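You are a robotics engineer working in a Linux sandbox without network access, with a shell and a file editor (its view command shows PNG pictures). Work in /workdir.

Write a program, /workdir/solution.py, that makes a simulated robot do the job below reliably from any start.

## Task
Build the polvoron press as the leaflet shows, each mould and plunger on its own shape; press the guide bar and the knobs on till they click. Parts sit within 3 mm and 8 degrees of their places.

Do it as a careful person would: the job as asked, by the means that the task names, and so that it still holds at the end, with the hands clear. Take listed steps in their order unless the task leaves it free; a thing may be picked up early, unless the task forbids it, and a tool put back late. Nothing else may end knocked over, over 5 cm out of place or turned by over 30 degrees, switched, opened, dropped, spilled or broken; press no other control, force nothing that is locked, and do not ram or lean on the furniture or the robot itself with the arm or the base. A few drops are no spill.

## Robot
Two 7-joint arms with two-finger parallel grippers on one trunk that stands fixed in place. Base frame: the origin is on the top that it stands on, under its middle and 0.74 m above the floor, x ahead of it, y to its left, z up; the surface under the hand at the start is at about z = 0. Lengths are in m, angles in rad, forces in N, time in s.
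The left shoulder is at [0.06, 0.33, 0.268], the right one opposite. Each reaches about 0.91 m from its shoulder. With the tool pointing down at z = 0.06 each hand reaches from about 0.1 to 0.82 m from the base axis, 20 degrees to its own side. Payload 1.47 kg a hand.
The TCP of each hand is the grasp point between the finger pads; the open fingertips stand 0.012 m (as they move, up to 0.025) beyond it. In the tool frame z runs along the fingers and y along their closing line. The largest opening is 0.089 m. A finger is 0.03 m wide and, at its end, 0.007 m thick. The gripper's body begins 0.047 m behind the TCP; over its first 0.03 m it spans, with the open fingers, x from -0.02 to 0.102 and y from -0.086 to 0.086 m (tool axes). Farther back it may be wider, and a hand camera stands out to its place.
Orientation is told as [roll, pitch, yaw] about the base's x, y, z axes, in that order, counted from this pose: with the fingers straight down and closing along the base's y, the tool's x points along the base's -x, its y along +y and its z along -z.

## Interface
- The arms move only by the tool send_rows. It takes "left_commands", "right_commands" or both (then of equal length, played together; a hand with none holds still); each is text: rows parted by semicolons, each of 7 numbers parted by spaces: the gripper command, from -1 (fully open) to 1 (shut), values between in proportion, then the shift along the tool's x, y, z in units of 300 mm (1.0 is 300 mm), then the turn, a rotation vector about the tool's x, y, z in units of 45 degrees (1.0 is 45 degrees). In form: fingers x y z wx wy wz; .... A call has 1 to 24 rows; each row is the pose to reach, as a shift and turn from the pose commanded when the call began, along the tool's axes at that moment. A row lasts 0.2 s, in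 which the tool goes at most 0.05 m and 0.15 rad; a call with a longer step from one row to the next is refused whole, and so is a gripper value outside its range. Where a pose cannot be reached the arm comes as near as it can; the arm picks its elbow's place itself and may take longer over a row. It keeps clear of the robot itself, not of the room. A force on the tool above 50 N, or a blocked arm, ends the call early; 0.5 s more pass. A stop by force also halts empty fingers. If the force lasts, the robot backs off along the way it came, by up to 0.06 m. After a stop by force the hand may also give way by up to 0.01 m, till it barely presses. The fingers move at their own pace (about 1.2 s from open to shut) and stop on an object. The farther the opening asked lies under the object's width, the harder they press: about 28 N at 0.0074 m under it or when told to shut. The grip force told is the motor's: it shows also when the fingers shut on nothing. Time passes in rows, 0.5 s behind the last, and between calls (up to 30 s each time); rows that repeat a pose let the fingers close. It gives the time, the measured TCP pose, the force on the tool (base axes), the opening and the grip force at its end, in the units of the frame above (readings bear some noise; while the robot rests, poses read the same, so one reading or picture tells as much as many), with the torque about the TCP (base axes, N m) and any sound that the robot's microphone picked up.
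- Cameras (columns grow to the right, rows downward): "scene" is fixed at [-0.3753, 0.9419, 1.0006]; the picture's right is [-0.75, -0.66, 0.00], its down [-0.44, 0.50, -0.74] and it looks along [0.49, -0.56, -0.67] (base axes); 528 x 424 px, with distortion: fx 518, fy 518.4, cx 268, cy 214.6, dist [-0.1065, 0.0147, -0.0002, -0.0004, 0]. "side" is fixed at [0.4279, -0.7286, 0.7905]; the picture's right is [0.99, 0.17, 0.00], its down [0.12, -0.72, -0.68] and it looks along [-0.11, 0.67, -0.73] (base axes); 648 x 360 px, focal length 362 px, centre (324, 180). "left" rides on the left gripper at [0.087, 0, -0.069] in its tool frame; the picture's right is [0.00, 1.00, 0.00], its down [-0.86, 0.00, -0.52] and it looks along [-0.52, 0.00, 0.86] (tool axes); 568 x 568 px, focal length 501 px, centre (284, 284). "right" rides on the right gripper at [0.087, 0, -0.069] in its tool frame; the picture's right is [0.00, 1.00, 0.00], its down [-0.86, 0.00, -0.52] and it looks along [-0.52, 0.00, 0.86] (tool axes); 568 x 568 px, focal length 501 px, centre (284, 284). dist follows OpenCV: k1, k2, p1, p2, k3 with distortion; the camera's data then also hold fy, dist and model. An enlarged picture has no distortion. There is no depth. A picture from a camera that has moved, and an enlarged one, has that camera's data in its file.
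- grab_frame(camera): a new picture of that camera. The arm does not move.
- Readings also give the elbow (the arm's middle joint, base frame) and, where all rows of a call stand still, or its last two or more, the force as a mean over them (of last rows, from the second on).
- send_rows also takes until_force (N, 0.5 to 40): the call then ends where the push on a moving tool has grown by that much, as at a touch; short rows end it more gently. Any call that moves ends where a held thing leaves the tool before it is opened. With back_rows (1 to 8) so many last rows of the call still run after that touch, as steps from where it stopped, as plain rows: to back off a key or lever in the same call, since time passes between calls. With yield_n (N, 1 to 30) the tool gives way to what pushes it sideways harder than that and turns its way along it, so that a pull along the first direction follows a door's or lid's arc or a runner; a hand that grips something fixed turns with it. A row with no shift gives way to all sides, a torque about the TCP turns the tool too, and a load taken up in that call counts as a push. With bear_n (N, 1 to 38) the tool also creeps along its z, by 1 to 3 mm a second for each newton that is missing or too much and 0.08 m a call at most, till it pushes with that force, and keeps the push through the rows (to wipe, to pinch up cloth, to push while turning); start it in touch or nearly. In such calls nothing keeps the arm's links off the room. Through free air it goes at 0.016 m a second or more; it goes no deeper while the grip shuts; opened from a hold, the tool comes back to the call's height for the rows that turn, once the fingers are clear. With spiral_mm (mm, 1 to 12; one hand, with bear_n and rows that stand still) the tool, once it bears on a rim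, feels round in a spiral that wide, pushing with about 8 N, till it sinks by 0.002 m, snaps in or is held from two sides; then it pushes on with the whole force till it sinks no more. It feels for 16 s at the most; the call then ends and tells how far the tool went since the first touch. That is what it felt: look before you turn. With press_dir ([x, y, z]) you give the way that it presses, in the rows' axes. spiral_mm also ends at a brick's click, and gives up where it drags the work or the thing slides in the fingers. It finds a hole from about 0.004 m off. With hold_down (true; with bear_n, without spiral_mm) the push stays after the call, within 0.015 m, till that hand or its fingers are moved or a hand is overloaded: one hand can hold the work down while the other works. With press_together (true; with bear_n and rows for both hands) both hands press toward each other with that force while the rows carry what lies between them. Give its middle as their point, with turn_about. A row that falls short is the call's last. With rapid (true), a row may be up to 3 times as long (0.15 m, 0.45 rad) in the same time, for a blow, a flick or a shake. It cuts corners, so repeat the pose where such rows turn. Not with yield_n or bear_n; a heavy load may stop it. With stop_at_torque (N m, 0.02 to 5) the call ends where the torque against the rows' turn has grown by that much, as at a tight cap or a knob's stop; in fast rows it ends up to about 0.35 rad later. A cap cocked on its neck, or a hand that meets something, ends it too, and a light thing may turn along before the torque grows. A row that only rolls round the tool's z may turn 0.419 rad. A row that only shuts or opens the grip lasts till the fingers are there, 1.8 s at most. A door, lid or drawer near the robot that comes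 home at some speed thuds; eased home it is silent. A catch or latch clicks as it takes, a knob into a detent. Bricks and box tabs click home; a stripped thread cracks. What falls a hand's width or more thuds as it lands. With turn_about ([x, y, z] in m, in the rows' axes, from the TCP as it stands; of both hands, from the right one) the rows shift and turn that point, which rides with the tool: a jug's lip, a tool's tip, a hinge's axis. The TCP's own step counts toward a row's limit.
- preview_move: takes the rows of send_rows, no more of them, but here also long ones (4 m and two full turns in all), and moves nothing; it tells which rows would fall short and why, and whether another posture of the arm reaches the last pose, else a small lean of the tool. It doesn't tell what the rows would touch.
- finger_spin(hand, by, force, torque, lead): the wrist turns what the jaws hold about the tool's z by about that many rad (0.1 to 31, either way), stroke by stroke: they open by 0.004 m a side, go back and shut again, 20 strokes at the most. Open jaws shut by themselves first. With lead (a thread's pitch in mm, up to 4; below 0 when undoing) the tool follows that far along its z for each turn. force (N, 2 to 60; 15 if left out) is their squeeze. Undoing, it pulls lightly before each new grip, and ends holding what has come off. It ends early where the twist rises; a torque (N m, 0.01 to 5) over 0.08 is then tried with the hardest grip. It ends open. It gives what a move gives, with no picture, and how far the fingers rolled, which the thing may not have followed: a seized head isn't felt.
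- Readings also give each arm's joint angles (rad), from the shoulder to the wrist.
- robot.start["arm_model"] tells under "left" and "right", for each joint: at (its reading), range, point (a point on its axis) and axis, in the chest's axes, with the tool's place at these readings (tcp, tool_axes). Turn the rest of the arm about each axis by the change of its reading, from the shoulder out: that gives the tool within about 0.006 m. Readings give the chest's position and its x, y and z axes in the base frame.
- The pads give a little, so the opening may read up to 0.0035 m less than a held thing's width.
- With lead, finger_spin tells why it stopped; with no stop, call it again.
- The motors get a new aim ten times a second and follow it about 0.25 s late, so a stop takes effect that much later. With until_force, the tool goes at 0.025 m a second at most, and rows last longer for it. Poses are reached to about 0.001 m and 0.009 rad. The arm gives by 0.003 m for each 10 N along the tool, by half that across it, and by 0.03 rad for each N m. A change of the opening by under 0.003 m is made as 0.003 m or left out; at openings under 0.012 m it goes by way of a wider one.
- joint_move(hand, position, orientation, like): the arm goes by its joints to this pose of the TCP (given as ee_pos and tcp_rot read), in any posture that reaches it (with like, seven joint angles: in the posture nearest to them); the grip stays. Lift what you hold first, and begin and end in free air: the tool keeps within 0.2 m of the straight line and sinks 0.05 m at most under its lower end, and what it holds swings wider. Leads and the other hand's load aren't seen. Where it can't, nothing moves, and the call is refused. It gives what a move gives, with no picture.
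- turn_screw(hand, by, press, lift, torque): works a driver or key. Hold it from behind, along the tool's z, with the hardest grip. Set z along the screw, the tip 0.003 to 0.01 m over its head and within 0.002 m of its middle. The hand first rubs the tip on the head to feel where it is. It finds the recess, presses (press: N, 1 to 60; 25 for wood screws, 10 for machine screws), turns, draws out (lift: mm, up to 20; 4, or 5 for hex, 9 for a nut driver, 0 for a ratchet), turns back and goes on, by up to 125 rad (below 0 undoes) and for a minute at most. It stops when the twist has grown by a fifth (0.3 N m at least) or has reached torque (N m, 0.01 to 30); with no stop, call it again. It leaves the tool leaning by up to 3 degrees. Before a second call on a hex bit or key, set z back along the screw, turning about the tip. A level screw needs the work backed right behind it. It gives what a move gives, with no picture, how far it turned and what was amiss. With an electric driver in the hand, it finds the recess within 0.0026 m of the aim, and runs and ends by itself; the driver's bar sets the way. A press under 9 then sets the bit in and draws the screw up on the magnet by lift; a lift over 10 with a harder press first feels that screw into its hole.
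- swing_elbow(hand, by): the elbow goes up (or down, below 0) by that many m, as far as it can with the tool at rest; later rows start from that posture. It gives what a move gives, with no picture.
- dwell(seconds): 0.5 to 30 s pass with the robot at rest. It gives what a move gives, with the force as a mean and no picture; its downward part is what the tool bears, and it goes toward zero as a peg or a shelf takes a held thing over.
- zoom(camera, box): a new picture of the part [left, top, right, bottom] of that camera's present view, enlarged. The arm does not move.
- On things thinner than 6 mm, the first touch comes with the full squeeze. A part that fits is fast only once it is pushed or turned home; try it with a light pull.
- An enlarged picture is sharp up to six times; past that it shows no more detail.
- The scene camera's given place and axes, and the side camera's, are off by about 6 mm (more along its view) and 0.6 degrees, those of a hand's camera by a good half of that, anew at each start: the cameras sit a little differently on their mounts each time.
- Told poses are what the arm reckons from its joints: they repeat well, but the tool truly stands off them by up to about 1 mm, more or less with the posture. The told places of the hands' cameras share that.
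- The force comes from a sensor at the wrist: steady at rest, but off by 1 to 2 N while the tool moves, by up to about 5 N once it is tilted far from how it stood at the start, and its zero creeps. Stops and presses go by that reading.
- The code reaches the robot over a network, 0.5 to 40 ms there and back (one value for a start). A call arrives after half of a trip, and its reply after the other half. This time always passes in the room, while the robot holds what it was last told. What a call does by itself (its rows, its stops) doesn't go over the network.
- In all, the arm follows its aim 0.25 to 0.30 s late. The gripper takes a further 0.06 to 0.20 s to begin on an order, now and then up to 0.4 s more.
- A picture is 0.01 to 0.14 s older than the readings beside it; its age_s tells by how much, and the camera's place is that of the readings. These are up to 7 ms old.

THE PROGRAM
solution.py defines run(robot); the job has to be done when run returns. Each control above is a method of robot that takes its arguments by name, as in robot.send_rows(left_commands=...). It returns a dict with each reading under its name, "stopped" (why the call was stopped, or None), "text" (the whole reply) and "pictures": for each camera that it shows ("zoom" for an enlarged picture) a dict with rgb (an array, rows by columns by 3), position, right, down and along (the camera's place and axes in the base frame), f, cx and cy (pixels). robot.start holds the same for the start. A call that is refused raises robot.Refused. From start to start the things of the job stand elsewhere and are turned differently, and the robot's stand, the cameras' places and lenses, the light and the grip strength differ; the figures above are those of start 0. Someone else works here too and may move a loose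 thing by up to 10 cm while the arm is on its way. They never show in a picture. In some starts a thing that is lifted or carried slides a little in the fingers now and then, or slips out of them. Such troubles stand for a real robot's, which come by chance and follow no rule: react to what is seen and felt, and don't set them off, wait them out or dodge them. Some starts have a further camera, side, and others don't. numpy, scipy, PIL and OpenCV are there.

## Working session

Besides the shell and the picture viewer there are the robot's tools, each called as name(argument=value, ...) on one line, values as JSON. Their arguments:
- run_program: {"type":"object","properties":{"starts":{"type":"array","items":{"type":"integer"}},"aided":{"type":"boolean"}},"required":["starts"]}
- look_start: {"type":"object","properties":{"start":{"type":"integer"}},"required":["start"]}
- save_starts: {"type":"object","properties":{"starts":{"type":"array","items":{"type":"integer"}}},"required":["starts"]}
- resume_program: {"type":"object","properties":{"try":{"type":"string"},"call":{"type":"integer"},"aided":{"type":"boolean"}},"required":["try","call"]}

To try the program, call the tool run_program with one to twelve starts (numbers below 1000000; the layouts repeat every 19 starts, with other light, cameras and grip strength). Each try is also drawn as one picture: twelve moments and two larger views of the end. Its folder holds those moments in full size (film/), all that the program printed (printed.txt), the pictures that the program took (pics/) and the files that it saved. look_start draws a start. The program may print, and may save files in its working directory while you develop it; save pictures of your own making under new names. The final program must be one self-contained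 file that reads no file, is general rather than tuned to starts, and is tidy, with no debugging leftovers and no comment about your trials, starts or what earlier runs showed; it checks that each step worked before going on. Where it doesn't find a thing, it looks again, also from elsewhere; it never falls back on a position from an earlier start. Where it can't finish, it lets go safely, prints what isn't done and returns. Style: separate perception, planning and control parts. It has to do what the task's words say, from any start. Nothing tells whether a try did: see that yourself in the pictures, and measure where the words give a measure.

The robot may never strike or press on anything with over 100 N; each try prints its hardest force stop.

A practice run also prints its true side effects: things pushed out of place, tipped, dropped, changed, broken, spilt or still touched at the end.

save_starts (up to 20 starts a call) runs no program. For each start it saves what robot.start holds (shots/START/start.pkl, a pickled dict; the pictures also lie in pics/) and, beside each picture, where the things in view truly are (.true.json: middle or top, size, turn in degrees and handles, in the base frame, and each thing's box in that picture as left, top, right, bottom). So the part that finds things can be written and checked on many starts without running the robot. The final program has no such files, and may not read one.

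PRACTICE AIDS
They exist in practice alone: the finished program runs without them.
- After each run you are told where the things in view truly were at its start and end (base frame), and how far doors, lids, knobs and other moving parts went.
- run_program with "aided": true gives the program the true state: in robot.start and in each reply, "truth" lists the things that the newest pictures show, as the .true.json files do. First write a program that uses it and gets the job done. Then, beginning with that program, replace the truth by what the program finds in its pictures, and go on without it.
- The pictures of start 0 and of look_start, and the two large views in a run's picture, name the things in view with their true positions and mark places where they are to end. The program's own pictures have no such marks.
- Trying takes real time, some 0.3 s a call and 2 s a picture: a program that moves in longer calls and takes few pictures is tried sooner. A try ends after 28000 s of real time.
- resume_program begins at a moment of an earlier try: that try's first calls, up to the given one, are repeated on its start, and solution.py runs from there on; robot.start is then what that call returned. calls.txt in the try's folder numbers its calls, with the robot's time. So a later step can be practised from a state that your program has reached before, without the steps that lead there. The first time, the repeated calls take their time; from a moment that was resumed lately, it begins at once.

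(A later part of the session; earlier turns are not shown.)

```bash
cd /workdir && cat src/d1_views.py src/d2_finding.py
```

```text
def picture_pose(picture):
    axes = np.c_[picture["right"], picture["down"], picture["along"]]
    return pose(picture["position"], Rotation.from_matrix(axes).as_matrix())


class View:
    """A picture from a hand's camera, with the poses of the tool and of the camera."""

    def __init__(self, picture, tool, mount, opening):
        self.rgb = np.ascontiguousarray(picture["rgb"])
        self.tool, self.camera, self.opening = tool, tool @ mount, opening
        self.focal = float(picture["f"])
        self.centre = np.array([picture["cx"], picture["cy"]], float) - 0.5
        self.size = np.array(self.rgb.shape[1::-1])
        self._tones, self._fields = {}, {}

    def project(self, points):
        local = carry(inverse(self.camera), points)
        return local[..., :2] / np.maximum(local[..., 2:], 1e-3) * self.focal + self.centre

    def pixel_size(self, point):
        return carry(inverse(self.camera), point)[..., 2] / self.focal

    def on_plane(self, pixels, z):
        rays = np.c_[(np.atleast_2d(pixels) - self.centre) / self.focal, np.ones(len(np.atleast_2d(pixels)))]
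        rays = rays @ self.camera[:3, :3].T
        return self.camera[:3, 3] + rays * (z - self.camera[2, 3]) / np.minimum(rays[:, 2:], -0.05)

    def shows(self, points, blockers=()):
        """Which points lie in the picture, clear of the fingers and of the (model, pose) blockers."""
        pixels = self.project(points)
        clear = ((pixels > 4) & (pixels < self.size - 5)).all(1)
        for model, place in [(finger_model(self.opening), self.tool), *blockers]:
            if clear.any():
                local = inverse(place)
                clear[clear] = ~model.hides(carry(local, points[clear]), carry(local, self.camera[:3, 3]), 1.2 * MM)
        return clear

    def colours(self, points):
        pixels = np.clip(np.round(self.project(points)), 0, self.size - 1).astype(int)
        return np.exp(self.tone(1)[pixels[:, 1], pixels[:, 0]]) - 20

    def tone(self, level):
        """The logarithm of the colours, blurred more with each level."""
        if level not in self._tones:
            self._tones[level] = cv2.GaussianBlur(np.log(self.rgb + np.float32(20)), (0, 0), 0.7 * 2 ** level)
        return self._tones[level]

    def direction_field(self, level, blur):
        key = level, round(blur, 1)
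        if key not in self._fields:
            self._fields[key] = cv2.GaussianBlur(edge_directions(self.tone(level), 2 ** level), (0, 0), blur)
        return self._fields[key]

    def nearest_edges(self, pixels, normals, reach):
        """For each pixel: how far along its normal the likeliest edge lies, and how clear it is (0 to 1)."""
        step = max(0.5, reach / 12)
        image = self.tone(int(np.clip(np.round(np.log2(step) + 0.5), 0, 3)))
        half = int(np.ceil(reach / step)) + 2
        offsets = np.arange(-half, half + 1) * step
        along = np.c_[-normals[:, 1], normals[:, 0]] * max(1, step)
        profile = 0
        for aside in (-2, 0, 2):
            at = (pixels[:, None] + offsets[:, None] * normals[:, None] + aside * along[:, None]).astype(np.float32)
            profile = profile + cv2.remap(image, at, None, cv2.INTER_LINEAR, borderMode=cv2.BORDER_REPLICATE) / 3
        slope = np.linalg.norm(profile[:, 2:] - profile[:, :-2], axis=2) * max(1, 1 / step)
        before, here, after, offsets = slope[:, :-2], slope[:, 1:-1], slope[:, 2:], offsets[2:-2]
        merit = np.minimum(here, 0.25) * (here >= before) * (here > after) * np.exp(-1.4 * (offsets / reach) ** 2)
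        best = np.arange(len(pixels)), merit.argmax(1)
        before, here, after = before[best], here[best], after[best]
        fine = np.clip(0.5 * (before - after) / (before - 2 * here + after - 1e-9), -1, 1)
        return offsets[best[1]] + step * fine, np.clip((here - 0.03) / 0.08, 0, 1) * (merit[best] > 0)


def edge_directions(tone, scale=1.0):
    """Edges as doubled-angle vectors whose length saturates at 1, whatever their contrast."""
    dx, dy = (cv2.Sobel(tone, cv2.CV_32F, a, 1 - a, scale=scale / 8) for a in (1, 0))
    xx, yy, xy = (dx * dx).sum(2), (dy * dy).sum(2), (dx * dy).sum(2)
    floor = max(0.05 ** 2, 12 * float(np.median((xx + yy)[::4, ::4])))
    return np.dstack([xx - yy, 2 * xy]) / (xx + yy + floor)[..., None]


def doubled(normals):
    return np.stack([normals[..., 0] ** 2 - normals[..., 1] ** 2, 2 * normals[..., 0] * normals[..., 1]], -1)


def visible_edges(view, model, place, blockers):
    """The model's edge points that the view shows: base-frame points, pixel normals and weights."""
    eye = carry(inverse(place), view.camera[:3, 3])
    points, tangents, weights = model.edges(eye)
    keep = ~model.hides(points, eye)
    points, tangents, weights = carry(place, points[keep]), tangents[keep] @ place[:3, :3].T, weights[keep]
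    keep = view.shows(points, blockers)
    points, tangents, weights = points[keep], tangents[keep], weights[keep]
    along = view.project(points + 0.1 * MM * tangents) - view.project(points)
    return points, unit(np.c_[along[:, 1], -along[:, 0]]), weights


@dataclass
class EdgeMatch:
    """How far a model's edge points lie off the picture's edges, and how a twist would change that."""
    points: np.ndarray
    gradients: np.ndarray
    misses: np.ndarray
    clarity: np.ndarray
    weights: np.ndarray
    normals: np.ndarray
    noise: float

    @classmethod
    def make(cls, view, model, place, blockers, reach):
        points, normals, weights = visible_edges(view, model, place, blockers)
        if len(points) < 6:
            return None
        pixels, sizes = view.project(points), view.pixel_size(points)
        offsets, clarity = view.nearest_edges(pixels, normals, max(2.0, reach / np.median(sizes)))
        gradients = np.c_[normals, -(normals * (pixels - view.centre)).sum(1) / view.focal] @ view.camera[:3, :3].T
        return cls(points, gradients, -offsets * sizes, clarity, weights, normals, max(0.1 * MM, 0.35 * np.median(sizes)))

    def slopes(self, pivot):
        """The change of the misses with a shift along, and a turn about, the axes of the pose pivot."""
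        moments = np.cross(self.points - pivot[:3, 3], self.gradients)
        return np.c_[self.gradients @ pivot[:3, :3], moments @ pivot[:3, :3]]

    def trust(self, misses, reach):
        """Robust weights; neighbouring points err together, so a view counts as a few dozen readings."""
        share = min(1.0, 40 / self.weights.sum())
        width = max(0.25 * reach, 2 * self.noise)
        return share * self.weights * self.clarity / self.noise ** 2 / (1 + (misses / width) ** 2) ** 2

    def agreement(self):
        return self.weights * self.clarity * (np.abs(self.misses) < 3 * self.noise)

    def evenness(self):
        """The share of the edges that agree in the direction in which it is least."""
        shares = (self.normals @ circle(1).outline(0, 12)[1].T) ** 4
        return (self.agreement() @ shares / (self.weights @ shares + 0.5)).min()

    def closeness(self):
        return (self.weights * np.sqrt(self.clarity) * np.exp(-(self.misses / (1.7 * self.noise)) ** 2)).sum()


def twist(values):
    return pose(values[:3], turn(values[3:]))


def solve_twists(matches, slopes, values, spread, reach):
    """The robust least-squares step of the values, which are expected to lie within spread of zero."""
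    step = np.zeros(len(values))
    for _ in range(6):
        normal, pull = np.diag(1 / spread ** 2), values / spread ** 2
        for match, slope in zip(matches, slopes):
            trust = match.trust(match.misses + slope @ step, reach)
            normal, pull = normal + slope.T @ (trust[:, None] * slope), pull + slope.T @ (trust * match.misses)
        step = -np.linalg.solve(normal, pull)
    return step


@dataclass
class Fit:
    """A pose, the share of the visible edges that agree with it, how many were visible, and finer measures."""
    pose: np.ndarray
    score: float = 0.0
    support: float = 0.0
    rank: float = 0.0
    evenness: float = 0.0

    def good(self, least=0.55):
        return self.score >= least and self.support >= 15


def refine(model, start, views, spread, blockers=(), reach=2 * MM, axes=None, expected=None):
    """Fits the model to the views' edges; spread tells how far it may shift along and turn about the axes."""
    expected = start if expected is None else expected
    pivot = pose(carry(expected, model.skin.mean(0)), axes)
    offset = inverse(pivot) @ start @ inverse(expected) @ pivot
    values, place = np.r_[offset[:3, 3], turn_vector(offset[:3, :3])], start
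    for share in (1.0, 0.7, 0.45, 0.3, 0.2, None):
        now = max(reach * share, 0.5 * MM) if share else 0.5 * MM
        matches = [m for m in (EdgeMatch.make(view, model, place, blockers, now) for view in views) if m]
        if not matches:
            return Fit(place)
        if share:
            moved = shifted(pivot, pivot[:3, :3] @ values[:3])
            values = values + solve_twists(matches, [m.slopes(moved) for m in matches], values, np.array(spread), now)
            place = pivot @ twist(values) @ inverse(pivot) @ expected
    support = sum(m.weights.sum() for m in matches)
    agreeing, closeness = np.sum([(m.agreement().sum(), m.closeness()) for m in matches], 0)
    return Fit(place, agreeing / support, support, closeness / (support + 8), matches[-1].evenness())


def best_of(fits):
    return max(fits, key=lambda fit: fit.rank)


def at_best_depth(model, start, views, spread, blockers, axes=None):
    """Refines the pose from several distances along the last view's line of sight, and keeps the best."""
    ray = unit(carry(start, model.skin.mean(0)) - views[-1].camera[:3, 3])
    return best_of(refine(model, shifted(start, ray * depth), views, spread, blockers, MM, axes)
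                   for depth in np.arange(-12, 13, 3) * MM)


def search(model, starts, view, span, blockers=(), axes=np.eye(3)):
    """Slides each start pose over the first two axes; gives the poses where edges agree most, the best first."""
    size, step = float(view.pixel_size(carry(starts[0], model.points.mean(0)))), max(0.8 * MM, span / 20)
    field = view.direction_field(int(np.clip(np.round(np.log2(0.3 * MM / size)), 0, 3)), max(0.6, 0.55 * step / size))
    line = spaced(-span, span, step)
    shifts = np.stack(np.meshgrid(line, line), -1).reshape(-1, 2) @ axes[:, :2].T
    results = []
    for start in starts:
        points, normals, weights = visible_edges(view, model, start, blockers)
        if len(points) >= 6:
            found = cv2.remap(field, view.project(points + shifts[:, None]).astype(np.float32), None, cv2.INTER_LINEAR)
            merit = np.einsum("gpc,pc->g", found, doubled(normals) * weights[:, None]) / (weights.sum() + 5)
            peaks = np.flatnonzero(merit >= ndimage.maximum_filter(merit.reshape(len(line), -1), 3).ravel())
            results += [(merit[i], shifted(start, shifts[i])) for i in peaks[np.argsort(-merit[peaks])[:3]]]
    return [place for _, place in sorted(results, key=lambda result: -result[0])]


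def best_fit(model, starts, view, span, spread, blockers=(), axes=np.eye(3), tries=6, thorough=False):
    """Refines the likeliest poses around the starts and keeps the one that agrees best with the view."""
    best = Fit(starts[0])
    for start in search(model, starts, view, span, blockers, axes)[:tries]:
        best = best_of([best, refine(model, start, [view], spread, blockers, axes=axes)])
        if best.score > 0.93 and not thorough:
            break
    return best
TABLE_AREA = np.array([[-0.05, -0.8], [0.62, 0.8]])


class TopView:
    """A view redrawn as from straight above on a level plane, in which outlines are sought."""

    def __init__(self, view, z, blockers=(), size=MM):
        corners = view.on_plane(view.size * np.array([[0, 0], [0, 1], [1, 0], [1, 1]]), z)[:, :2]
        low, high = np.maximum(corners.min(0), TABLE_AREA[0]), np.minimum(corners.max(0), TABLE_AREA[1])
        self.z, self.size, self.origin = z, size, low
        x, y = np.meshgrid(*(np.arange(a, max(b, a + 8 * size), size) for a, b in zip(low, high)))
        points = np.dstack([x, y, np.full(x.shape, z)])
        level = int(np.clip(np.round(np.log2(0.6 * size / view.pixel_size(points.mean((0, 1))))), 0, 3))
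        tone = cv2.remap(view.tone(level), view.project(points).astype(np.float32), None, cv2.INTER_LINEAR,
                         borderMode=cv2.BORDER_REPLICATE)
        coarse = points[::4, ::4]
        shown = view.shows(coarse.reshape(-1, 3), blockers).reshape(coarse.shape[:2])
        shown = np.kron(shown, np.ones((4, 4), np.float32))[:x.shape[0], :x.shape[1], None]
        self.field = cv2.GaussianBlur(edge_directions(tone) * shown, (0, 0), 0.7)

    def matches(self, outline, period, count, least):
        """The places (merit, x, y, yaw) where an outline, given by its points and normals, stands out most."""
        points, normals = outline
        half = int(np.linalg.norm(points, axis=1).max() / self.size) + 2
        yaws = np.arange(0, period - 0.01, np.radians(7.5)) if period else [0.0]
        merits = []
        for yaw in yaws:
            rotation = turn(UP * yaw)[:2, :2]
            columns, rows = np.round(points @ rotation.T / self.size).astype(int).T + half
            kernel = np.zeros((2 * half + 1, 2 * half + 1, 2), np.float32)
            np.add.at(kernel, (rows, columns), doubled(normals @ rotation.T) / len(points))
            merits.append(sum(cv2.filter2D(self.field[..., c], -1, kernel[..., c], borderType=cv2.BORDER_CONSTANT)
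                              for c in (0, 1)))
        merit, best = np.max(merits, 0), np.argmax(merits, 0)
        rows, columns = np.nonzero((merit >= cv2.dilate(merit, np.ones((half, half)))) & (merit > least))
        found = [(merit[r, c], *(self.origin + np.array([c, r]) * self.size), yaws[best[r, c]])
                 for r, c in zip(rows, columns)]
        return sorted(found, reverse=True)[:count]


def outline_from_above(model, place):
    """The points and normals of the model's edges as they show from straight above, as many across as along x."""
    eye = carry(inverse(place), UP * 10)
    points, tangents, _ = model.edges(eye)
    keep = ~model.hides(points, eye)
    points, normals = carry(place, points[keep])[:, :2], unit(np.cross(tangents[keep] @ place[:3, :3].T, UP))[:, :2]
    across = np.abs(normals[:, 0]) > 0.7
    chosen = np.r_[np.resize(np.flatnonzero(across), 100), np.resize(np.flatnonzero(~across), 100)]
    return points[chosen], normals[chosen]


def edge_merit(view, model, place):
    """A quick measure of how well the picture's edges run along the model's."""
    points, normals, weights = visible_edges(view, model, place, ())
    if len(points) < 6:
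        return 0.0
    size = float(np.median(view.pixel_size(points)))
    field = view.direction_field(int(np.clip(np.round(np.log2(0.5 * MM / size)), 0, 3)), max(0.7, 0.8 * MM / size))
    found = cv2.remap(field, view.project(points)[None].astype(np.float32), None, cv2.INTER_LINEAR)[0]
    return float((found * doubled(normals)).sum(1) @ weights / (weights.sum() + 0.25 * model.weights.sum()))


def spanning(a, b, p, q, z):
    """The upright pose that brings a thing's spots a and b (along its x) onto p and q, if they are as far apart."""
    gap = np.subtract(q, p)
    if abs(np.linalg.norm(gap) / (b[0] - a[0]) - 1) > 0.08:
        return []
    return [upright(*np.add(p, q) / 2, z, np.arctan2(gap[1], gap[0])) @ upright(*-np.add(a, b) / 2, 0)]


HUES = {"red": 5, "yellow": 40, "green": 115, "blue": 222, "purple": 290}


def colour_at(view, place, radius):
    """The name of the colour that the view shows on a level disc, or None where it is grey or hidden."""
    rings = np.vstack([circle(share * radius).outline(0, 12)[0] for share in (0.35, 0.7)])
    points = carry(place, np.c_[rings, np.zeros(len(rings))])
    points = points[view.shows(points)]
    if len(points) < 8:
        return None
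    hue, saturation, _ = colorsys.rgb_to_hsv(*np.maximum(np.median(view.colours(points), 0), 1))
    return min(HUES, key=lambda name: abs(wrap(360 * hue - HUES[name], 360))) if saturation > 0.15 else None


def likeliest(view, model, places, spread, count=3):
    """The best fit among the few places whose edges agree most with the view."""
    places = sorted(places, key=lambda place: -edge_merit(view, model, place))[:count]
    fits = [refine(model, place, [view], spread, reach=3 * MM, axes=place[:3, :3]) for place in places]
    return max(fits, key=lambda fit: edge_merit(view, model, fit.pose), default=None)


def find_bed(view, model):
    """The bed's pose, found by its row of coloured dots; None if the view does not show it."""
    places = []
    for _, x, y, _ in TopView(view, PLATE_Z).matches(circle(DOT_RADIUS).outline(0, 96), 0, 25, 0.3):
        places.append((x, y, colour_at(view, upright(x, y, PLATE_Z), DOT_RADIUS)))
    guesses = []
    for a, b in itertools.combinations(STATIONS, 2):
        for (*p, first), (*q, second) in itertools.permutations(places, 2):
            if (first, second) == (a.colour, b.colour):
                guesses += spanning((a.x, DOT_Y), (b.x, DOT_Y), p, q, 0.0)
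    fit = likeliest(view, model, guesses, [5 * MM, 5 * MM, 3 * MM, 1e-3, 1e-3, 0.05])
    if fit and sum(colour_at(view, fit.pose @ upright(s.x, DOT_Y, PLATE_Z), DOT_RADIUS) == s.colour
                   for s in STATIONS) >= 3 and edge_merit(view, model, fit.pose) > 0.25:
        return fit.pose
    return None


def find_bar(view, model, taken):
    """The guide bar's pose, found by its row of holes on spots not taken; None if the view does not show it."""
    ring = np.c_[circle(9 * MM).outline(0, 12)[0], np.zeros(12)]
    holes = []
    for _, x, y, _ in TopView(view, 22 * MM).matches(circle(5 * MM).outline(0, 96), 0, 24, 0.45):
        middle = np.array([x, y, 22 * MM])
        inside, around = (np.median(view.colours(middle + share * ring), 0) for share in (0.25, 1))
        if inside.max() < 0.8 * around.max() and not taken(x, y):
            holes.append((x, y))
    guesses = [guess for p, q in itertools.combinations(holes, 2) for a, b in zip(STATIONS, STATIONS[1:])
               for guess in spanning((a.x, 0), (b.x, 0), p, q, 22 * MM - BAR_HEIGHT)]
    fit = likeliest(view, model, guesses, [6 * MM, 6 * MM, 10 * MM, 0.03, 0.08, 0.05], 4)
    return fit.pose if fit and edge_merit(view, model, fit.pose) > 0.38 else None


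def calibrate(model, bed, views):
    """Fits the camera's mount and the bed's place together; gives both, and the share of edges that agree."""
    loose = [5 * MM, 5 * MM, 4 * MM, 0.005, 0.005, 0.02]
    places = [best_fit(model, [bed], view, 14 * MM, loose, tries=2).pose for view in views]
    spread = np.array([10 * MM, 10 * MM, 0.1 * MM, 1e-3, 1e-3, 0.03, *[3 * MM] * 3, *[0.006] * 3])
    values, first_bed, first_mount = np.zeros(12), bed, inverse(views[0].tool) @ views[0].camera
    for reach, tolerance in np.array([(1, 30), (2, 3), (1.2, 1.2), (0.7, 0.7), (0.5, 0.5)]) * MM:
        matches, slopes = [], []
        for view, place in zip(views, places):
            match = EdgeMatch.make(view, model, place, (), reach)
            if match:
                moves = carry(bed @ inverse(place), match.points) - match.points
                match.misses = match.misses + (match.gradients * moves).sum(1)
                matches.append(match)
                slopes.append(np.c_[match.slopes(bed), -match.slopes(view.camera)])
        values = values + solve_twists(matches, slopes, values, spread, tolerance)
        bed, mount = first_bed @ twist(values[:6]), first_mount @ twist(values[6:])
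        places = [bed] * len(views)
        for view in views:
            view.camera = view.tool @ mount
    return mount, bed, sum(m.agreement().sum() for m in matches) / max(sum(m.weights.sum() for m in matches), 1)
```

```bash
cd /workdir && cat src/g_job.py
```

```text
class Setback(Exception):
    """A step did not work out; the part is looked for and tried again."""


class BedMoved(Setback):
    """The bed has to be looked for, too."""


SURVEY_SPOTS = (("right", 0.32, 0.3), ("left", 0.32, 0.3), ("left", 0.32, 0.0), ("right", 0.3, 0.52),
                ("left", 0.3, 0.52), ("left", 0.12, 0.14), ("right", 0.12, 0.14), ("left", 0.15, 0.55),
                ("right", 0.15, 0.55), ("left", 0.45, 0.2), ("right", 0.45, 0.2))
BED_SPOTS = (("right", 0.34, 0.0), ("left", 0.34, 0.1), ("right", 0.34, 0.15), *SURVEY_SPOTS)


class Arms:
    """Both arms. One works at a time, and the other keeps out of its way."""

    def __init__(self, robot, scene):
        self.scene, self.by_side = scene, {side: Arm(robot, side) for side in ("left", "right")}
        self.working = self.by_side["right"]

    @property
    def idle(self):
        return next(arm for arm in self.by_side.values() if arm is not self.working)

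    def nearest(self, point):
        return min(self.by_side, key=lambda side: distance_to(self.by_side[side].kinematics.shoulder, [point]))

    def engage(self, side, tools):
        """Makes this arm the working one, and takes the other out of the way of the tool poses."""
        arm = self.working = self.by_side[side]
        postures = [arm.posture, *(best_posture(arm.kinematics, tool)[0] for tool in tools)]
        postures = [posture for posture in postures if posture is not None]
        busy = np.vstack([arm.kinematics.limbs(posture) for a, b in zip(postures, postures[1:] or postures)
                          for posture in np.linspace(a, b, 4)])
        if gap_between(self.idle.limbs(), busy) < AMPLE_GAP:
            parking = plan_parking(self.idle.kinematics, busy, self.scene.room_aside(self.idle.kinematics.outward))
            if difference(parking, self.idle.aim)[0] > 0.03:
                self.idle.travel(parking)
        return arm

    def travel(self, goal):
        """Takes the working arm to the goal, unless that is too near the other one."""
        posture, _ = best_posture(self.working.kinematics, goal)
        return (posture is not None and gap_between(self.working.kinematics.limbs(posture), self.idle.limbs()) > LEAST_GAP
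                and self.working.travel(goal))

    def look_at(self, side, target, distance):
        arm = self.by_side[side]
        tool = plan_look(arm.kinematics, arm.posture, target, distance, self.scene.room_aside(arm.kinematics.outward))
        if tool is None:
            return False
        self.engage(side, [tool])
        arrived = self.travel(tool)
        if arrived:
            arm.open_to(FULL_OPENING)
        return arrived

    def withdraw(self):
        for arm in self.by_side.values():
            if arm.aim[2, 3] < 0.25:
                arm.move(at_height(arm.aim, 0.25))


class Scout:
    """Takes the cameras to where they can find things."""

    def __init__(self, arms, scene):
        self.arms, self.scene = arms, scene

    def _tour(self, spots, seek):
        """Looks down at one spot after the other, till seek(look) tells that it has found what it wants."""
        return any(self.arms.look_at(side, np.array([x, y if side == "left" else -y, 0]), 0.45)
                   and seek(self.arms.working.look) for side, x, y in spots)

    def find_bed(self):
        return self._tour(BED_SPOTS, self.scene.seek_bed)

    def find_parts(self):
        """Surveys the table afresh."""
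        for part in self.scene.loose():
            self.scene.moved(part, None)
        return self._tour(SURVEY_SPOTS, lambda look: not self.scene.survey(look))

    def find(self, part):
        """Looks for a part around where it was last, then everywhere; it may have fallen over."""
        def seek(look):
            snap('find', look(), [], [])  # dev
            return (part.kind is not BAR and scene.seek_fallen(part, look)) or part not in scene.survey(look)

        scene, last = self.scene, part.pose
        scene.moved(part, None)
        spot = None if last is None else last[:3, 3] * [1, 1, 0]
        near = spot is not None and self.arms.look_at(self.arms.nearest(spot), spot, 0.42) and seek(self.arms.working.look)
        if not near and not self._tour(SURVEY_SPOTS, seek):
            self.find_parts()
        return part.pose is not None

    def calibrate(self, side):
        """Finds how the hand's camera sits on its mount, by looking at the bed from four sides."""
        scene, views = self.scene, []
        middle = carry(scene.bed, UP * PLATE_Z)
        bearing = np.arctan2(*(middle - self.arms.by_side[side].kinematics.shoulder)[1::-1])
        tools = [viewing_pose(middle, 0.32, bearing + yaw, pitch)
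                 for yaw, pitch in ((0.8, 0.1), (2.3, 0.45), (3.9, 0.0), (5.5, 0.3))]
        arm = self.arms.engage(side, tools)
        for tool in tools:
            if self.arms.travel(tool):
                views += [arm.look(carry(scene.bed, [x, -0.01, PLATE_Z]), 0.06) for x in (-0.085, 0.085)]
        if len(views) < 4:
            return False
        mount, bed, agreement = calibrate(scene.assembly(), at_height(scene.bed, 0), views)
        log('calibrated', side, len(views), round(agreement, 2), desc(bed), desc(inverse(CAMERA_MOUNT) @ mount))  # dev
        if agreement > 0.6:
            arm.mount, scene.bed = mount, bed
        return agreement > 0.6


@dataclass
class Load:
    """A part in the fingers, and its pose in the tool's frame."""
    part: Part
    width: float
    hold: np.ndarray

    @property
    def grip(self):
        return Grip(inverse(self.hold), self.width, 0.0)

    def tool_for(self, place):
        return place @ inverse(self.hold)


class Fitter:
    """Takes one part to its seat. Each step checks its result and raises Setback if it failed."""

    def __init__(self, arms, scene):
        self.arms, self.scene, self.tried = arms, scene, {part: [] for part in scene.parts}

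    @property
    def arm(self):
        return self.arms.working

    def planner(self, part):
        kinematics = {side: arm.kinematics for side, arm in self.arms.by_side.items()}
        return Planner(self.scene, part, kinematics, self.arm.side, self.tried[part])

    def advance(self, part):
        """Moves the part once: onto its seat, or first to where it stands better."""
        transfer = self.approach(part)
        load = self.pick(part, transfer.grip)
        if not self.scene.on_bed(*transfer.place[:2, 3]):
            return self.set_down(load, transfer.place)
        try:
            self.carry_to(load, transfer.place)
            seat = self.insert(load, transfer.place)
        except Setback:
            self.set_down(load, self.easiest_place(load, self.planner(part).resting_places(np.eye(3))))
            raise
        if part.kind.clicks:
            self.press()
        self.release(load)
        if part.kind.clicks and not self.arm.clicked:
            self.press_from_above(part, seat)
        self.scene.moved(part, seat)
        self.verify(part, seat)

    # Taking hold

    def confirm(self, part):
        if not self.scene.confirm(part, self.arm.look):
            snap('gone', self.arm.look(), [], [])  # dev
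            raise Setback("it is not where it was")

    def approach(self, part):
        """Brings an open hand above the part, and gives the transfer that is to be made."""
        for _ in range(3):
            transfer, planned = self.planner(part).next_move(), part.pose
            if not transfer:
                raise Setback("there is no way to take it")
            pick, place = part.pose @ transfer.grip.tool, transfer.place @ transfer.grip.tool
            log('plan', part.name, transfer.side, round(transfer.cost, 2), desc(part.pose), np.degrees(tool_yaw(pick)).round(), np.degrees(tool_yaw(place)).round(), 'pitch', np.arcsin([pick[2, 0], place[2, 0]]), desc(transfer.place))  # dev
            arm = self.arms.engage(transfer.side, [at_height(pick, TRAVEL_Z), at_height(place, TRAVEL_Z)])
            if not self.arms.travel(at_height(pick, TRAVEL_Z)):
                self.tried[part].append(pick)
                continue
            arm.open_to(transfer.grip.width + PICK_ROOM)
            lookout = highest_view(pick, part.pose[:3, 3] if stands(part.pose) else part.middle(part.pose))
            if lookout[2, 3] < TRAVEL_Z:
                arm.move(lookout, 0.02)
            self.confirm(part)
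            distance, angle = difference(planned, part.pose)
            if distance < 6 * MM and angle < 0.15:
                return transfer
        raise Setback("the hand did not get to it")

    def pick(self, part, grip):
        """Feels its way down beside the part, stays clear of whatever the fingertips touch there, and grips."""
        arm, opening = self.arm, grip.width + PICK_ROOM
        standing = stands(part.pose)
        above = part.pose[:3, 2] * (part.kind.height - part.kind.fingertip_z + 12 * MM) if standing else UP * 0.035
        arm.move(shifted(part.pose @ grip.tool, above + UP * 10 * MM))
        self.confirm(part)
        tool = part.pose @ grip.tool
        self.tried[part].append(tool)
        arm.move(shifted(tool, above))
        spare = fingertip_reach(grip.width) - fingertip_reach(opening) + 1 * MM
        if not arm.move(shifted(tool, -UP * (spare + 1.5 * MM)), 5 * MM, until_force=4):
            tool = at_height(tool, max(tool[2, 3], arm.aim[2, 3] + spare))
        log('  down', (tool - part.pose @ grip.tool)[:3, 3] * 1000, (arm.aim - tool)[:3, 3] * 1000, arm.reading('force'))  # dev
        if difference(tool, part.pose @ grip.tool)[0] < 8 * MM and arm.move(tool):
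            arm.open_to(0)
            log('  grip', arm.opening, round(grip.width, 4), arm.reading('grasp_force'), arm.reading('force'))  # dev
            if abs(arm.opening - grip.width) < (1.5 * MM if standing else 6 * MM) and arm.holds:
                return Load(part, arm.opening, inverse(arm.aim) @ part.pose)
            arm.open_to(opening)
        arm.move(shifted(arm.aim, above))
        raise Setback("the fingers did not get it squarely")

    # Carrying

    def check_hold(self, load):
        if self.arm.reply["stopped"]:
            self.arm.rest(1.0)
        if not self.arm.holds:
            self.scene.moved(load.part, self.arm.aim @ load.hold)
            raise Setback("it slipped out of the fingers")

    def carry_to(self, load, place):
        arm = self.arm
        self.check_hold(load)
        arm.move(carrying(load.part, arm.aim, load.hold))
        self.check_hold(load)
        above = carrying(load.part, load.tool_for(place), load.hold)
        start, end = (carrying(load.part, straightened(tool), load.hold) for tool in (arm.aim, above))
        posture, _ = best_posture(arm.kinematics, end)
        wrist_turn = 0.0 if posture is None else posture[6] - arm.posture[6]
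        arrived = arm.follow([*route(arm.kinematics, start, end, wrist_turn), above])
        self.check_hold(load)
        if not arrived:
            log('  carry by joints', arm.posture, posture)  # dev
            arrived = self.arms.travel(shifted(above, UP * 0.05))
            self.check_hold(load)
        if not arrived:
            raise Setback("the hand did not get to its place")

    def measure_hold(self, load):
        """Sees how the part sits in the fingers; gives the picture."""
        part, arm = load.part, self.arm
        self.check_hold(load)
        view = arm.look(carry(arm.aim @ load.hold, UP * part.kind.outline_z / 2), 0.065 if part.kind is BAR else 0.04)
        fit = self.scene.fit_held(part, view, load.hold)
        log('    held', round(fit.score, 2), round(fit.support), desc(inverse(view.tool @ load.hold) @ fit.pose))  # dev
        snap('line', view, [(part.model, fit.pose)], [(self.scene.assembly(), self.scene.bed)])  # dev
        if fit.good(0.65):
            load.hold = inverse(view.tool) @ fit.pose
        elif fit.good(0):
            raise Setback("it sits askew in the fingers")
        return view

    def easiest_place(self, load, places):
        return self.planner(load.part).placing(self.arm.side, load.grip, places, self.arm.posture)[1]

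    def set_down(self, load, place):
        """Sets the part down at the place or, failing that, back where it was taken."""
        arm, part = self.arm, load.part
        for place in [part.pose] if place is None else [place, part.pose]:
            with contextlib.suppress(Setback):
                self.carry_to(load, place)
                break
        with contextlib.suppress(Setback):
            self.measure_hold(load)
        self.check_hold(load)
        tool = load.tool_for(place)
        arm.follow([at_height(tool, arm.aim[2, 3]), shifted(tool, UP * 0.04)])
        arm.move(shifted(tool, -UP * 0.015), 5 * MM, until_force=4)
        self.check_hold(load)
        log('  set down', desc(arm.aim @ load.hold), arm.reading('force'))  # dev
        self.scene.moved(part, arm.aim @ load.hold)
        self.release(load)

    # Seating

    def measure_seat(self, load, seat, close):
        """Sees where the seat truly is."""
        scene, arm, part = self.scene, self.arm, load.part
        blockers = [(part.model, arm.aim @ load.hold)]
        wide = arm.look()
        fit = scene.track_bed([wide, close], blockers)
        log('    bed', round(fit.score, 2), round(fit.support), desc(fit.pose))  # dev
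        if fit.good(0) and not fit.good(0.45):
            snap('nobed', wide, [], [(scene.assembly(), scene.bed)])  # dev
            raise BedMoved("the bed is not where it was")
        seat = nearest_turn(part, scene.seat_of(part), seat)
        return shifted(seat, scene.stem_offset(part, arm.look, blockers)) if part.kind is KNOB else seat

    def line_up(self, load, seat):
        """Brings the part just above its seat, as the camera sees both; gives the seat."""
        arm, part = self.arm, load.part
        seat = self.measure_seat(load, seat, self.measure_hold(load))
        for _ in range(4):
            if self.easiest_place(load, [seat]) is None:
                seat = self.easiest_place(load, seats(self.scene, part))
                if seat is None:
                    raise Setback("the hand has no room at the seat, as it holds the part now")
                self.carry_to(load, seat)
                seat = self.measure_seat(load, seat, self.measure_hold(load))
            near = shifted(seat, UP * (part.kind.entry + 5 * MM))
            tool = load.tool_for(near)
            clear = tool[2, 3] + (0.045 if part.kind is BAR else 0.018)
            high = max(clear, arm.aim[2, 3])
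            arm.follow([at_height(arm.aim, high), at_height(tool, high), at_height(tool, clear)])
            self.check_hold(load)
            if not arm.move(tool, 5 * MM, until_force=6):
                self.check_hold(load)
                arm.move(shifted(arm.aim, UP * 8 * MM))
            close = self.measure_hold(load)
            if part.kind is not KNOB:
                seat = self.measure_seat(load, seat, close)
            distance, angle = difference(near, arm.aim @ load.hold)
            log('  line', desc(inverse(seat) @ arm.aim @ load.hold))  # dev
            if distance < 3 * MM and angle < 0.04:
                return seat
        raise Setback("it cannot be lined up with its seat")

    def insert(self, load, seat):
        arm, kind = self.arm, load.part.kind
        arm.clicked = False
        for _ in range(3):
            seat = self.line_up(load, seat)
            tool = load.tool_for(seat)
            depth = tool[2, 3] + (3.0 if kind.clicks else 1.8) * MM
            arm.move(at_height(tool, max(arm.aim[2, 3], tool[2, 3] + kind.entry + 3 * MM)))
            arm.move(shifted(tool, -UP * 3 * MM), 4 * MM, until_force=8)
            self.check_hold(load)
            log('  insert', round((arm.measured()[2, 3] - tool[2, 3]) * 1000, 1), arm.reading('force'))  # dev
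            if depth < arm.measured()[2, 3] < tool[2, 3] + kind.entry + 2 * MM:
                arm.bear_down(10, spiral_mm=3)
                arm.relax()
                self.check_hold(load)
                log('  spiral', round((arm.measured()[2, 3] - tool[2, 3]) * 1000, 1), arm.reading('force'))  # dev
            if arm.measured()[2, 3] <= depth or (kind.clicks and arm.clicked):
                return seat
            arm.move(at_height(arm.aim, max(arm.aim[2, 3], tool[2, 3] + kind.entry) + 0.03), 0.012)
        raise Setback("it does not go onto its seat")

    def press(self):
        """Presses ever harder till the click comes, or till the fingers slide."""
        arm = self.arm
        floor = arm.measured()[2, 3] - 5 * MM
        for force in (14, 22, 30, 38):
            if not arm.clicked and arm.measured()[2, 3] > floor:
                arm.bear_down(force)
                log('  press', force, round((arm.measured()[2, 3] - floor) * 1000 - 5, 1), arm.reading('force'), arm.clicked)  # dev
        arm.relax()

    def press_from_above(self, part, seat):
        """Presses on the part's top with the shut fingertips."""
        arm = self.arm
        arm.open_to(0)
        for x in (26 * MM, -26 * MM) if part.kind is BAR else (0, 0):
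            top = tool_pose(carry(seat, [x, 0, part.kind.height]), tool_yaw(arm.aim)) @ pose(-UP * fingertip_reach(0))
            if not arm.clicked and arm.move(at_height(top, arm.aim[2, 3])):
                arm.move(shifted(top, -UP * 4 * MM), 4 * MM, until_force=6)
                self.press()
                arm.move(shifted(top, UP * 0.04))
        arm.open_to(FULL_OPENING / 2)

    def release(self, load):
        arm, kind = self.arm, load.part.kind
        arm.open_to(load.width + RELEASE_ROOM)
        arm.move(shifted(arm.aim, UP * (kind.height - kind.fingertip_z + 25 * MM)))

    def verify(self, part, seat):
        """Sees whether the part sits where it should. One that has to click is home only when it did."""
        part.fitted = part.kind.clicks and self.arm.clicked
        if not part.fitted:
            fit = self.scene.seating(part, seat, self.arm.look)
            if not (fit.good() and is_home(fit.pose, seat)) and self.arms.look_at(self.arm.side, seat[:3, 3], 0.3):
                fit = self.scene.seating(part, seat, self.arm.look)
            if not fit.good():
                raise Setback("it is not on its seat")
            self.scene.moved(part, fit.pose)
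            part.fitted = is_home(fit.pose, seat) and not part.kind.clicks
        log('  fitted', part.name, part.fitted)  # dev


def is_home(place, seat):
    offset = inverse(seat) @ place
    return np.hypot(*offset[:2, 3]) < 3 * MM and abs(offset[2, 3]) < 3.5 * MM and difference(seat, place)[1] < 0.1


def run(robot):
    scene = Scene()
    arms = Arms(robot, scene)
    scout, fitter = Scout(arms, scene), Fitter(arms, scene)
    scout.find_bed()
    for side in ("right", "left"):
        scout.calibrate(side)
    scout.find_parts()
    log('survey', [(p.name, desc(p.pose) if p.pose is not None else None) for p in scene.parts])  # dev
    experiment(scene, arms, scout, fitter)  # dev
    for part in scene.parts:
        for _ in range(8):
            if part.fitted or (part.pose is None and not scout.find(part)):
                break
            try:
                fitter.advance(part)
            except Setback as setback:
                log('SETBACK', part.name, setback)  # dev
                if isinstance(setback, BedMoved):
                    scout.find_bed()
                if not scout.find(part):
                    break
        if not part.fitted:
            print("Not done:", part.name)
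            break
    arms.withdraw()
```

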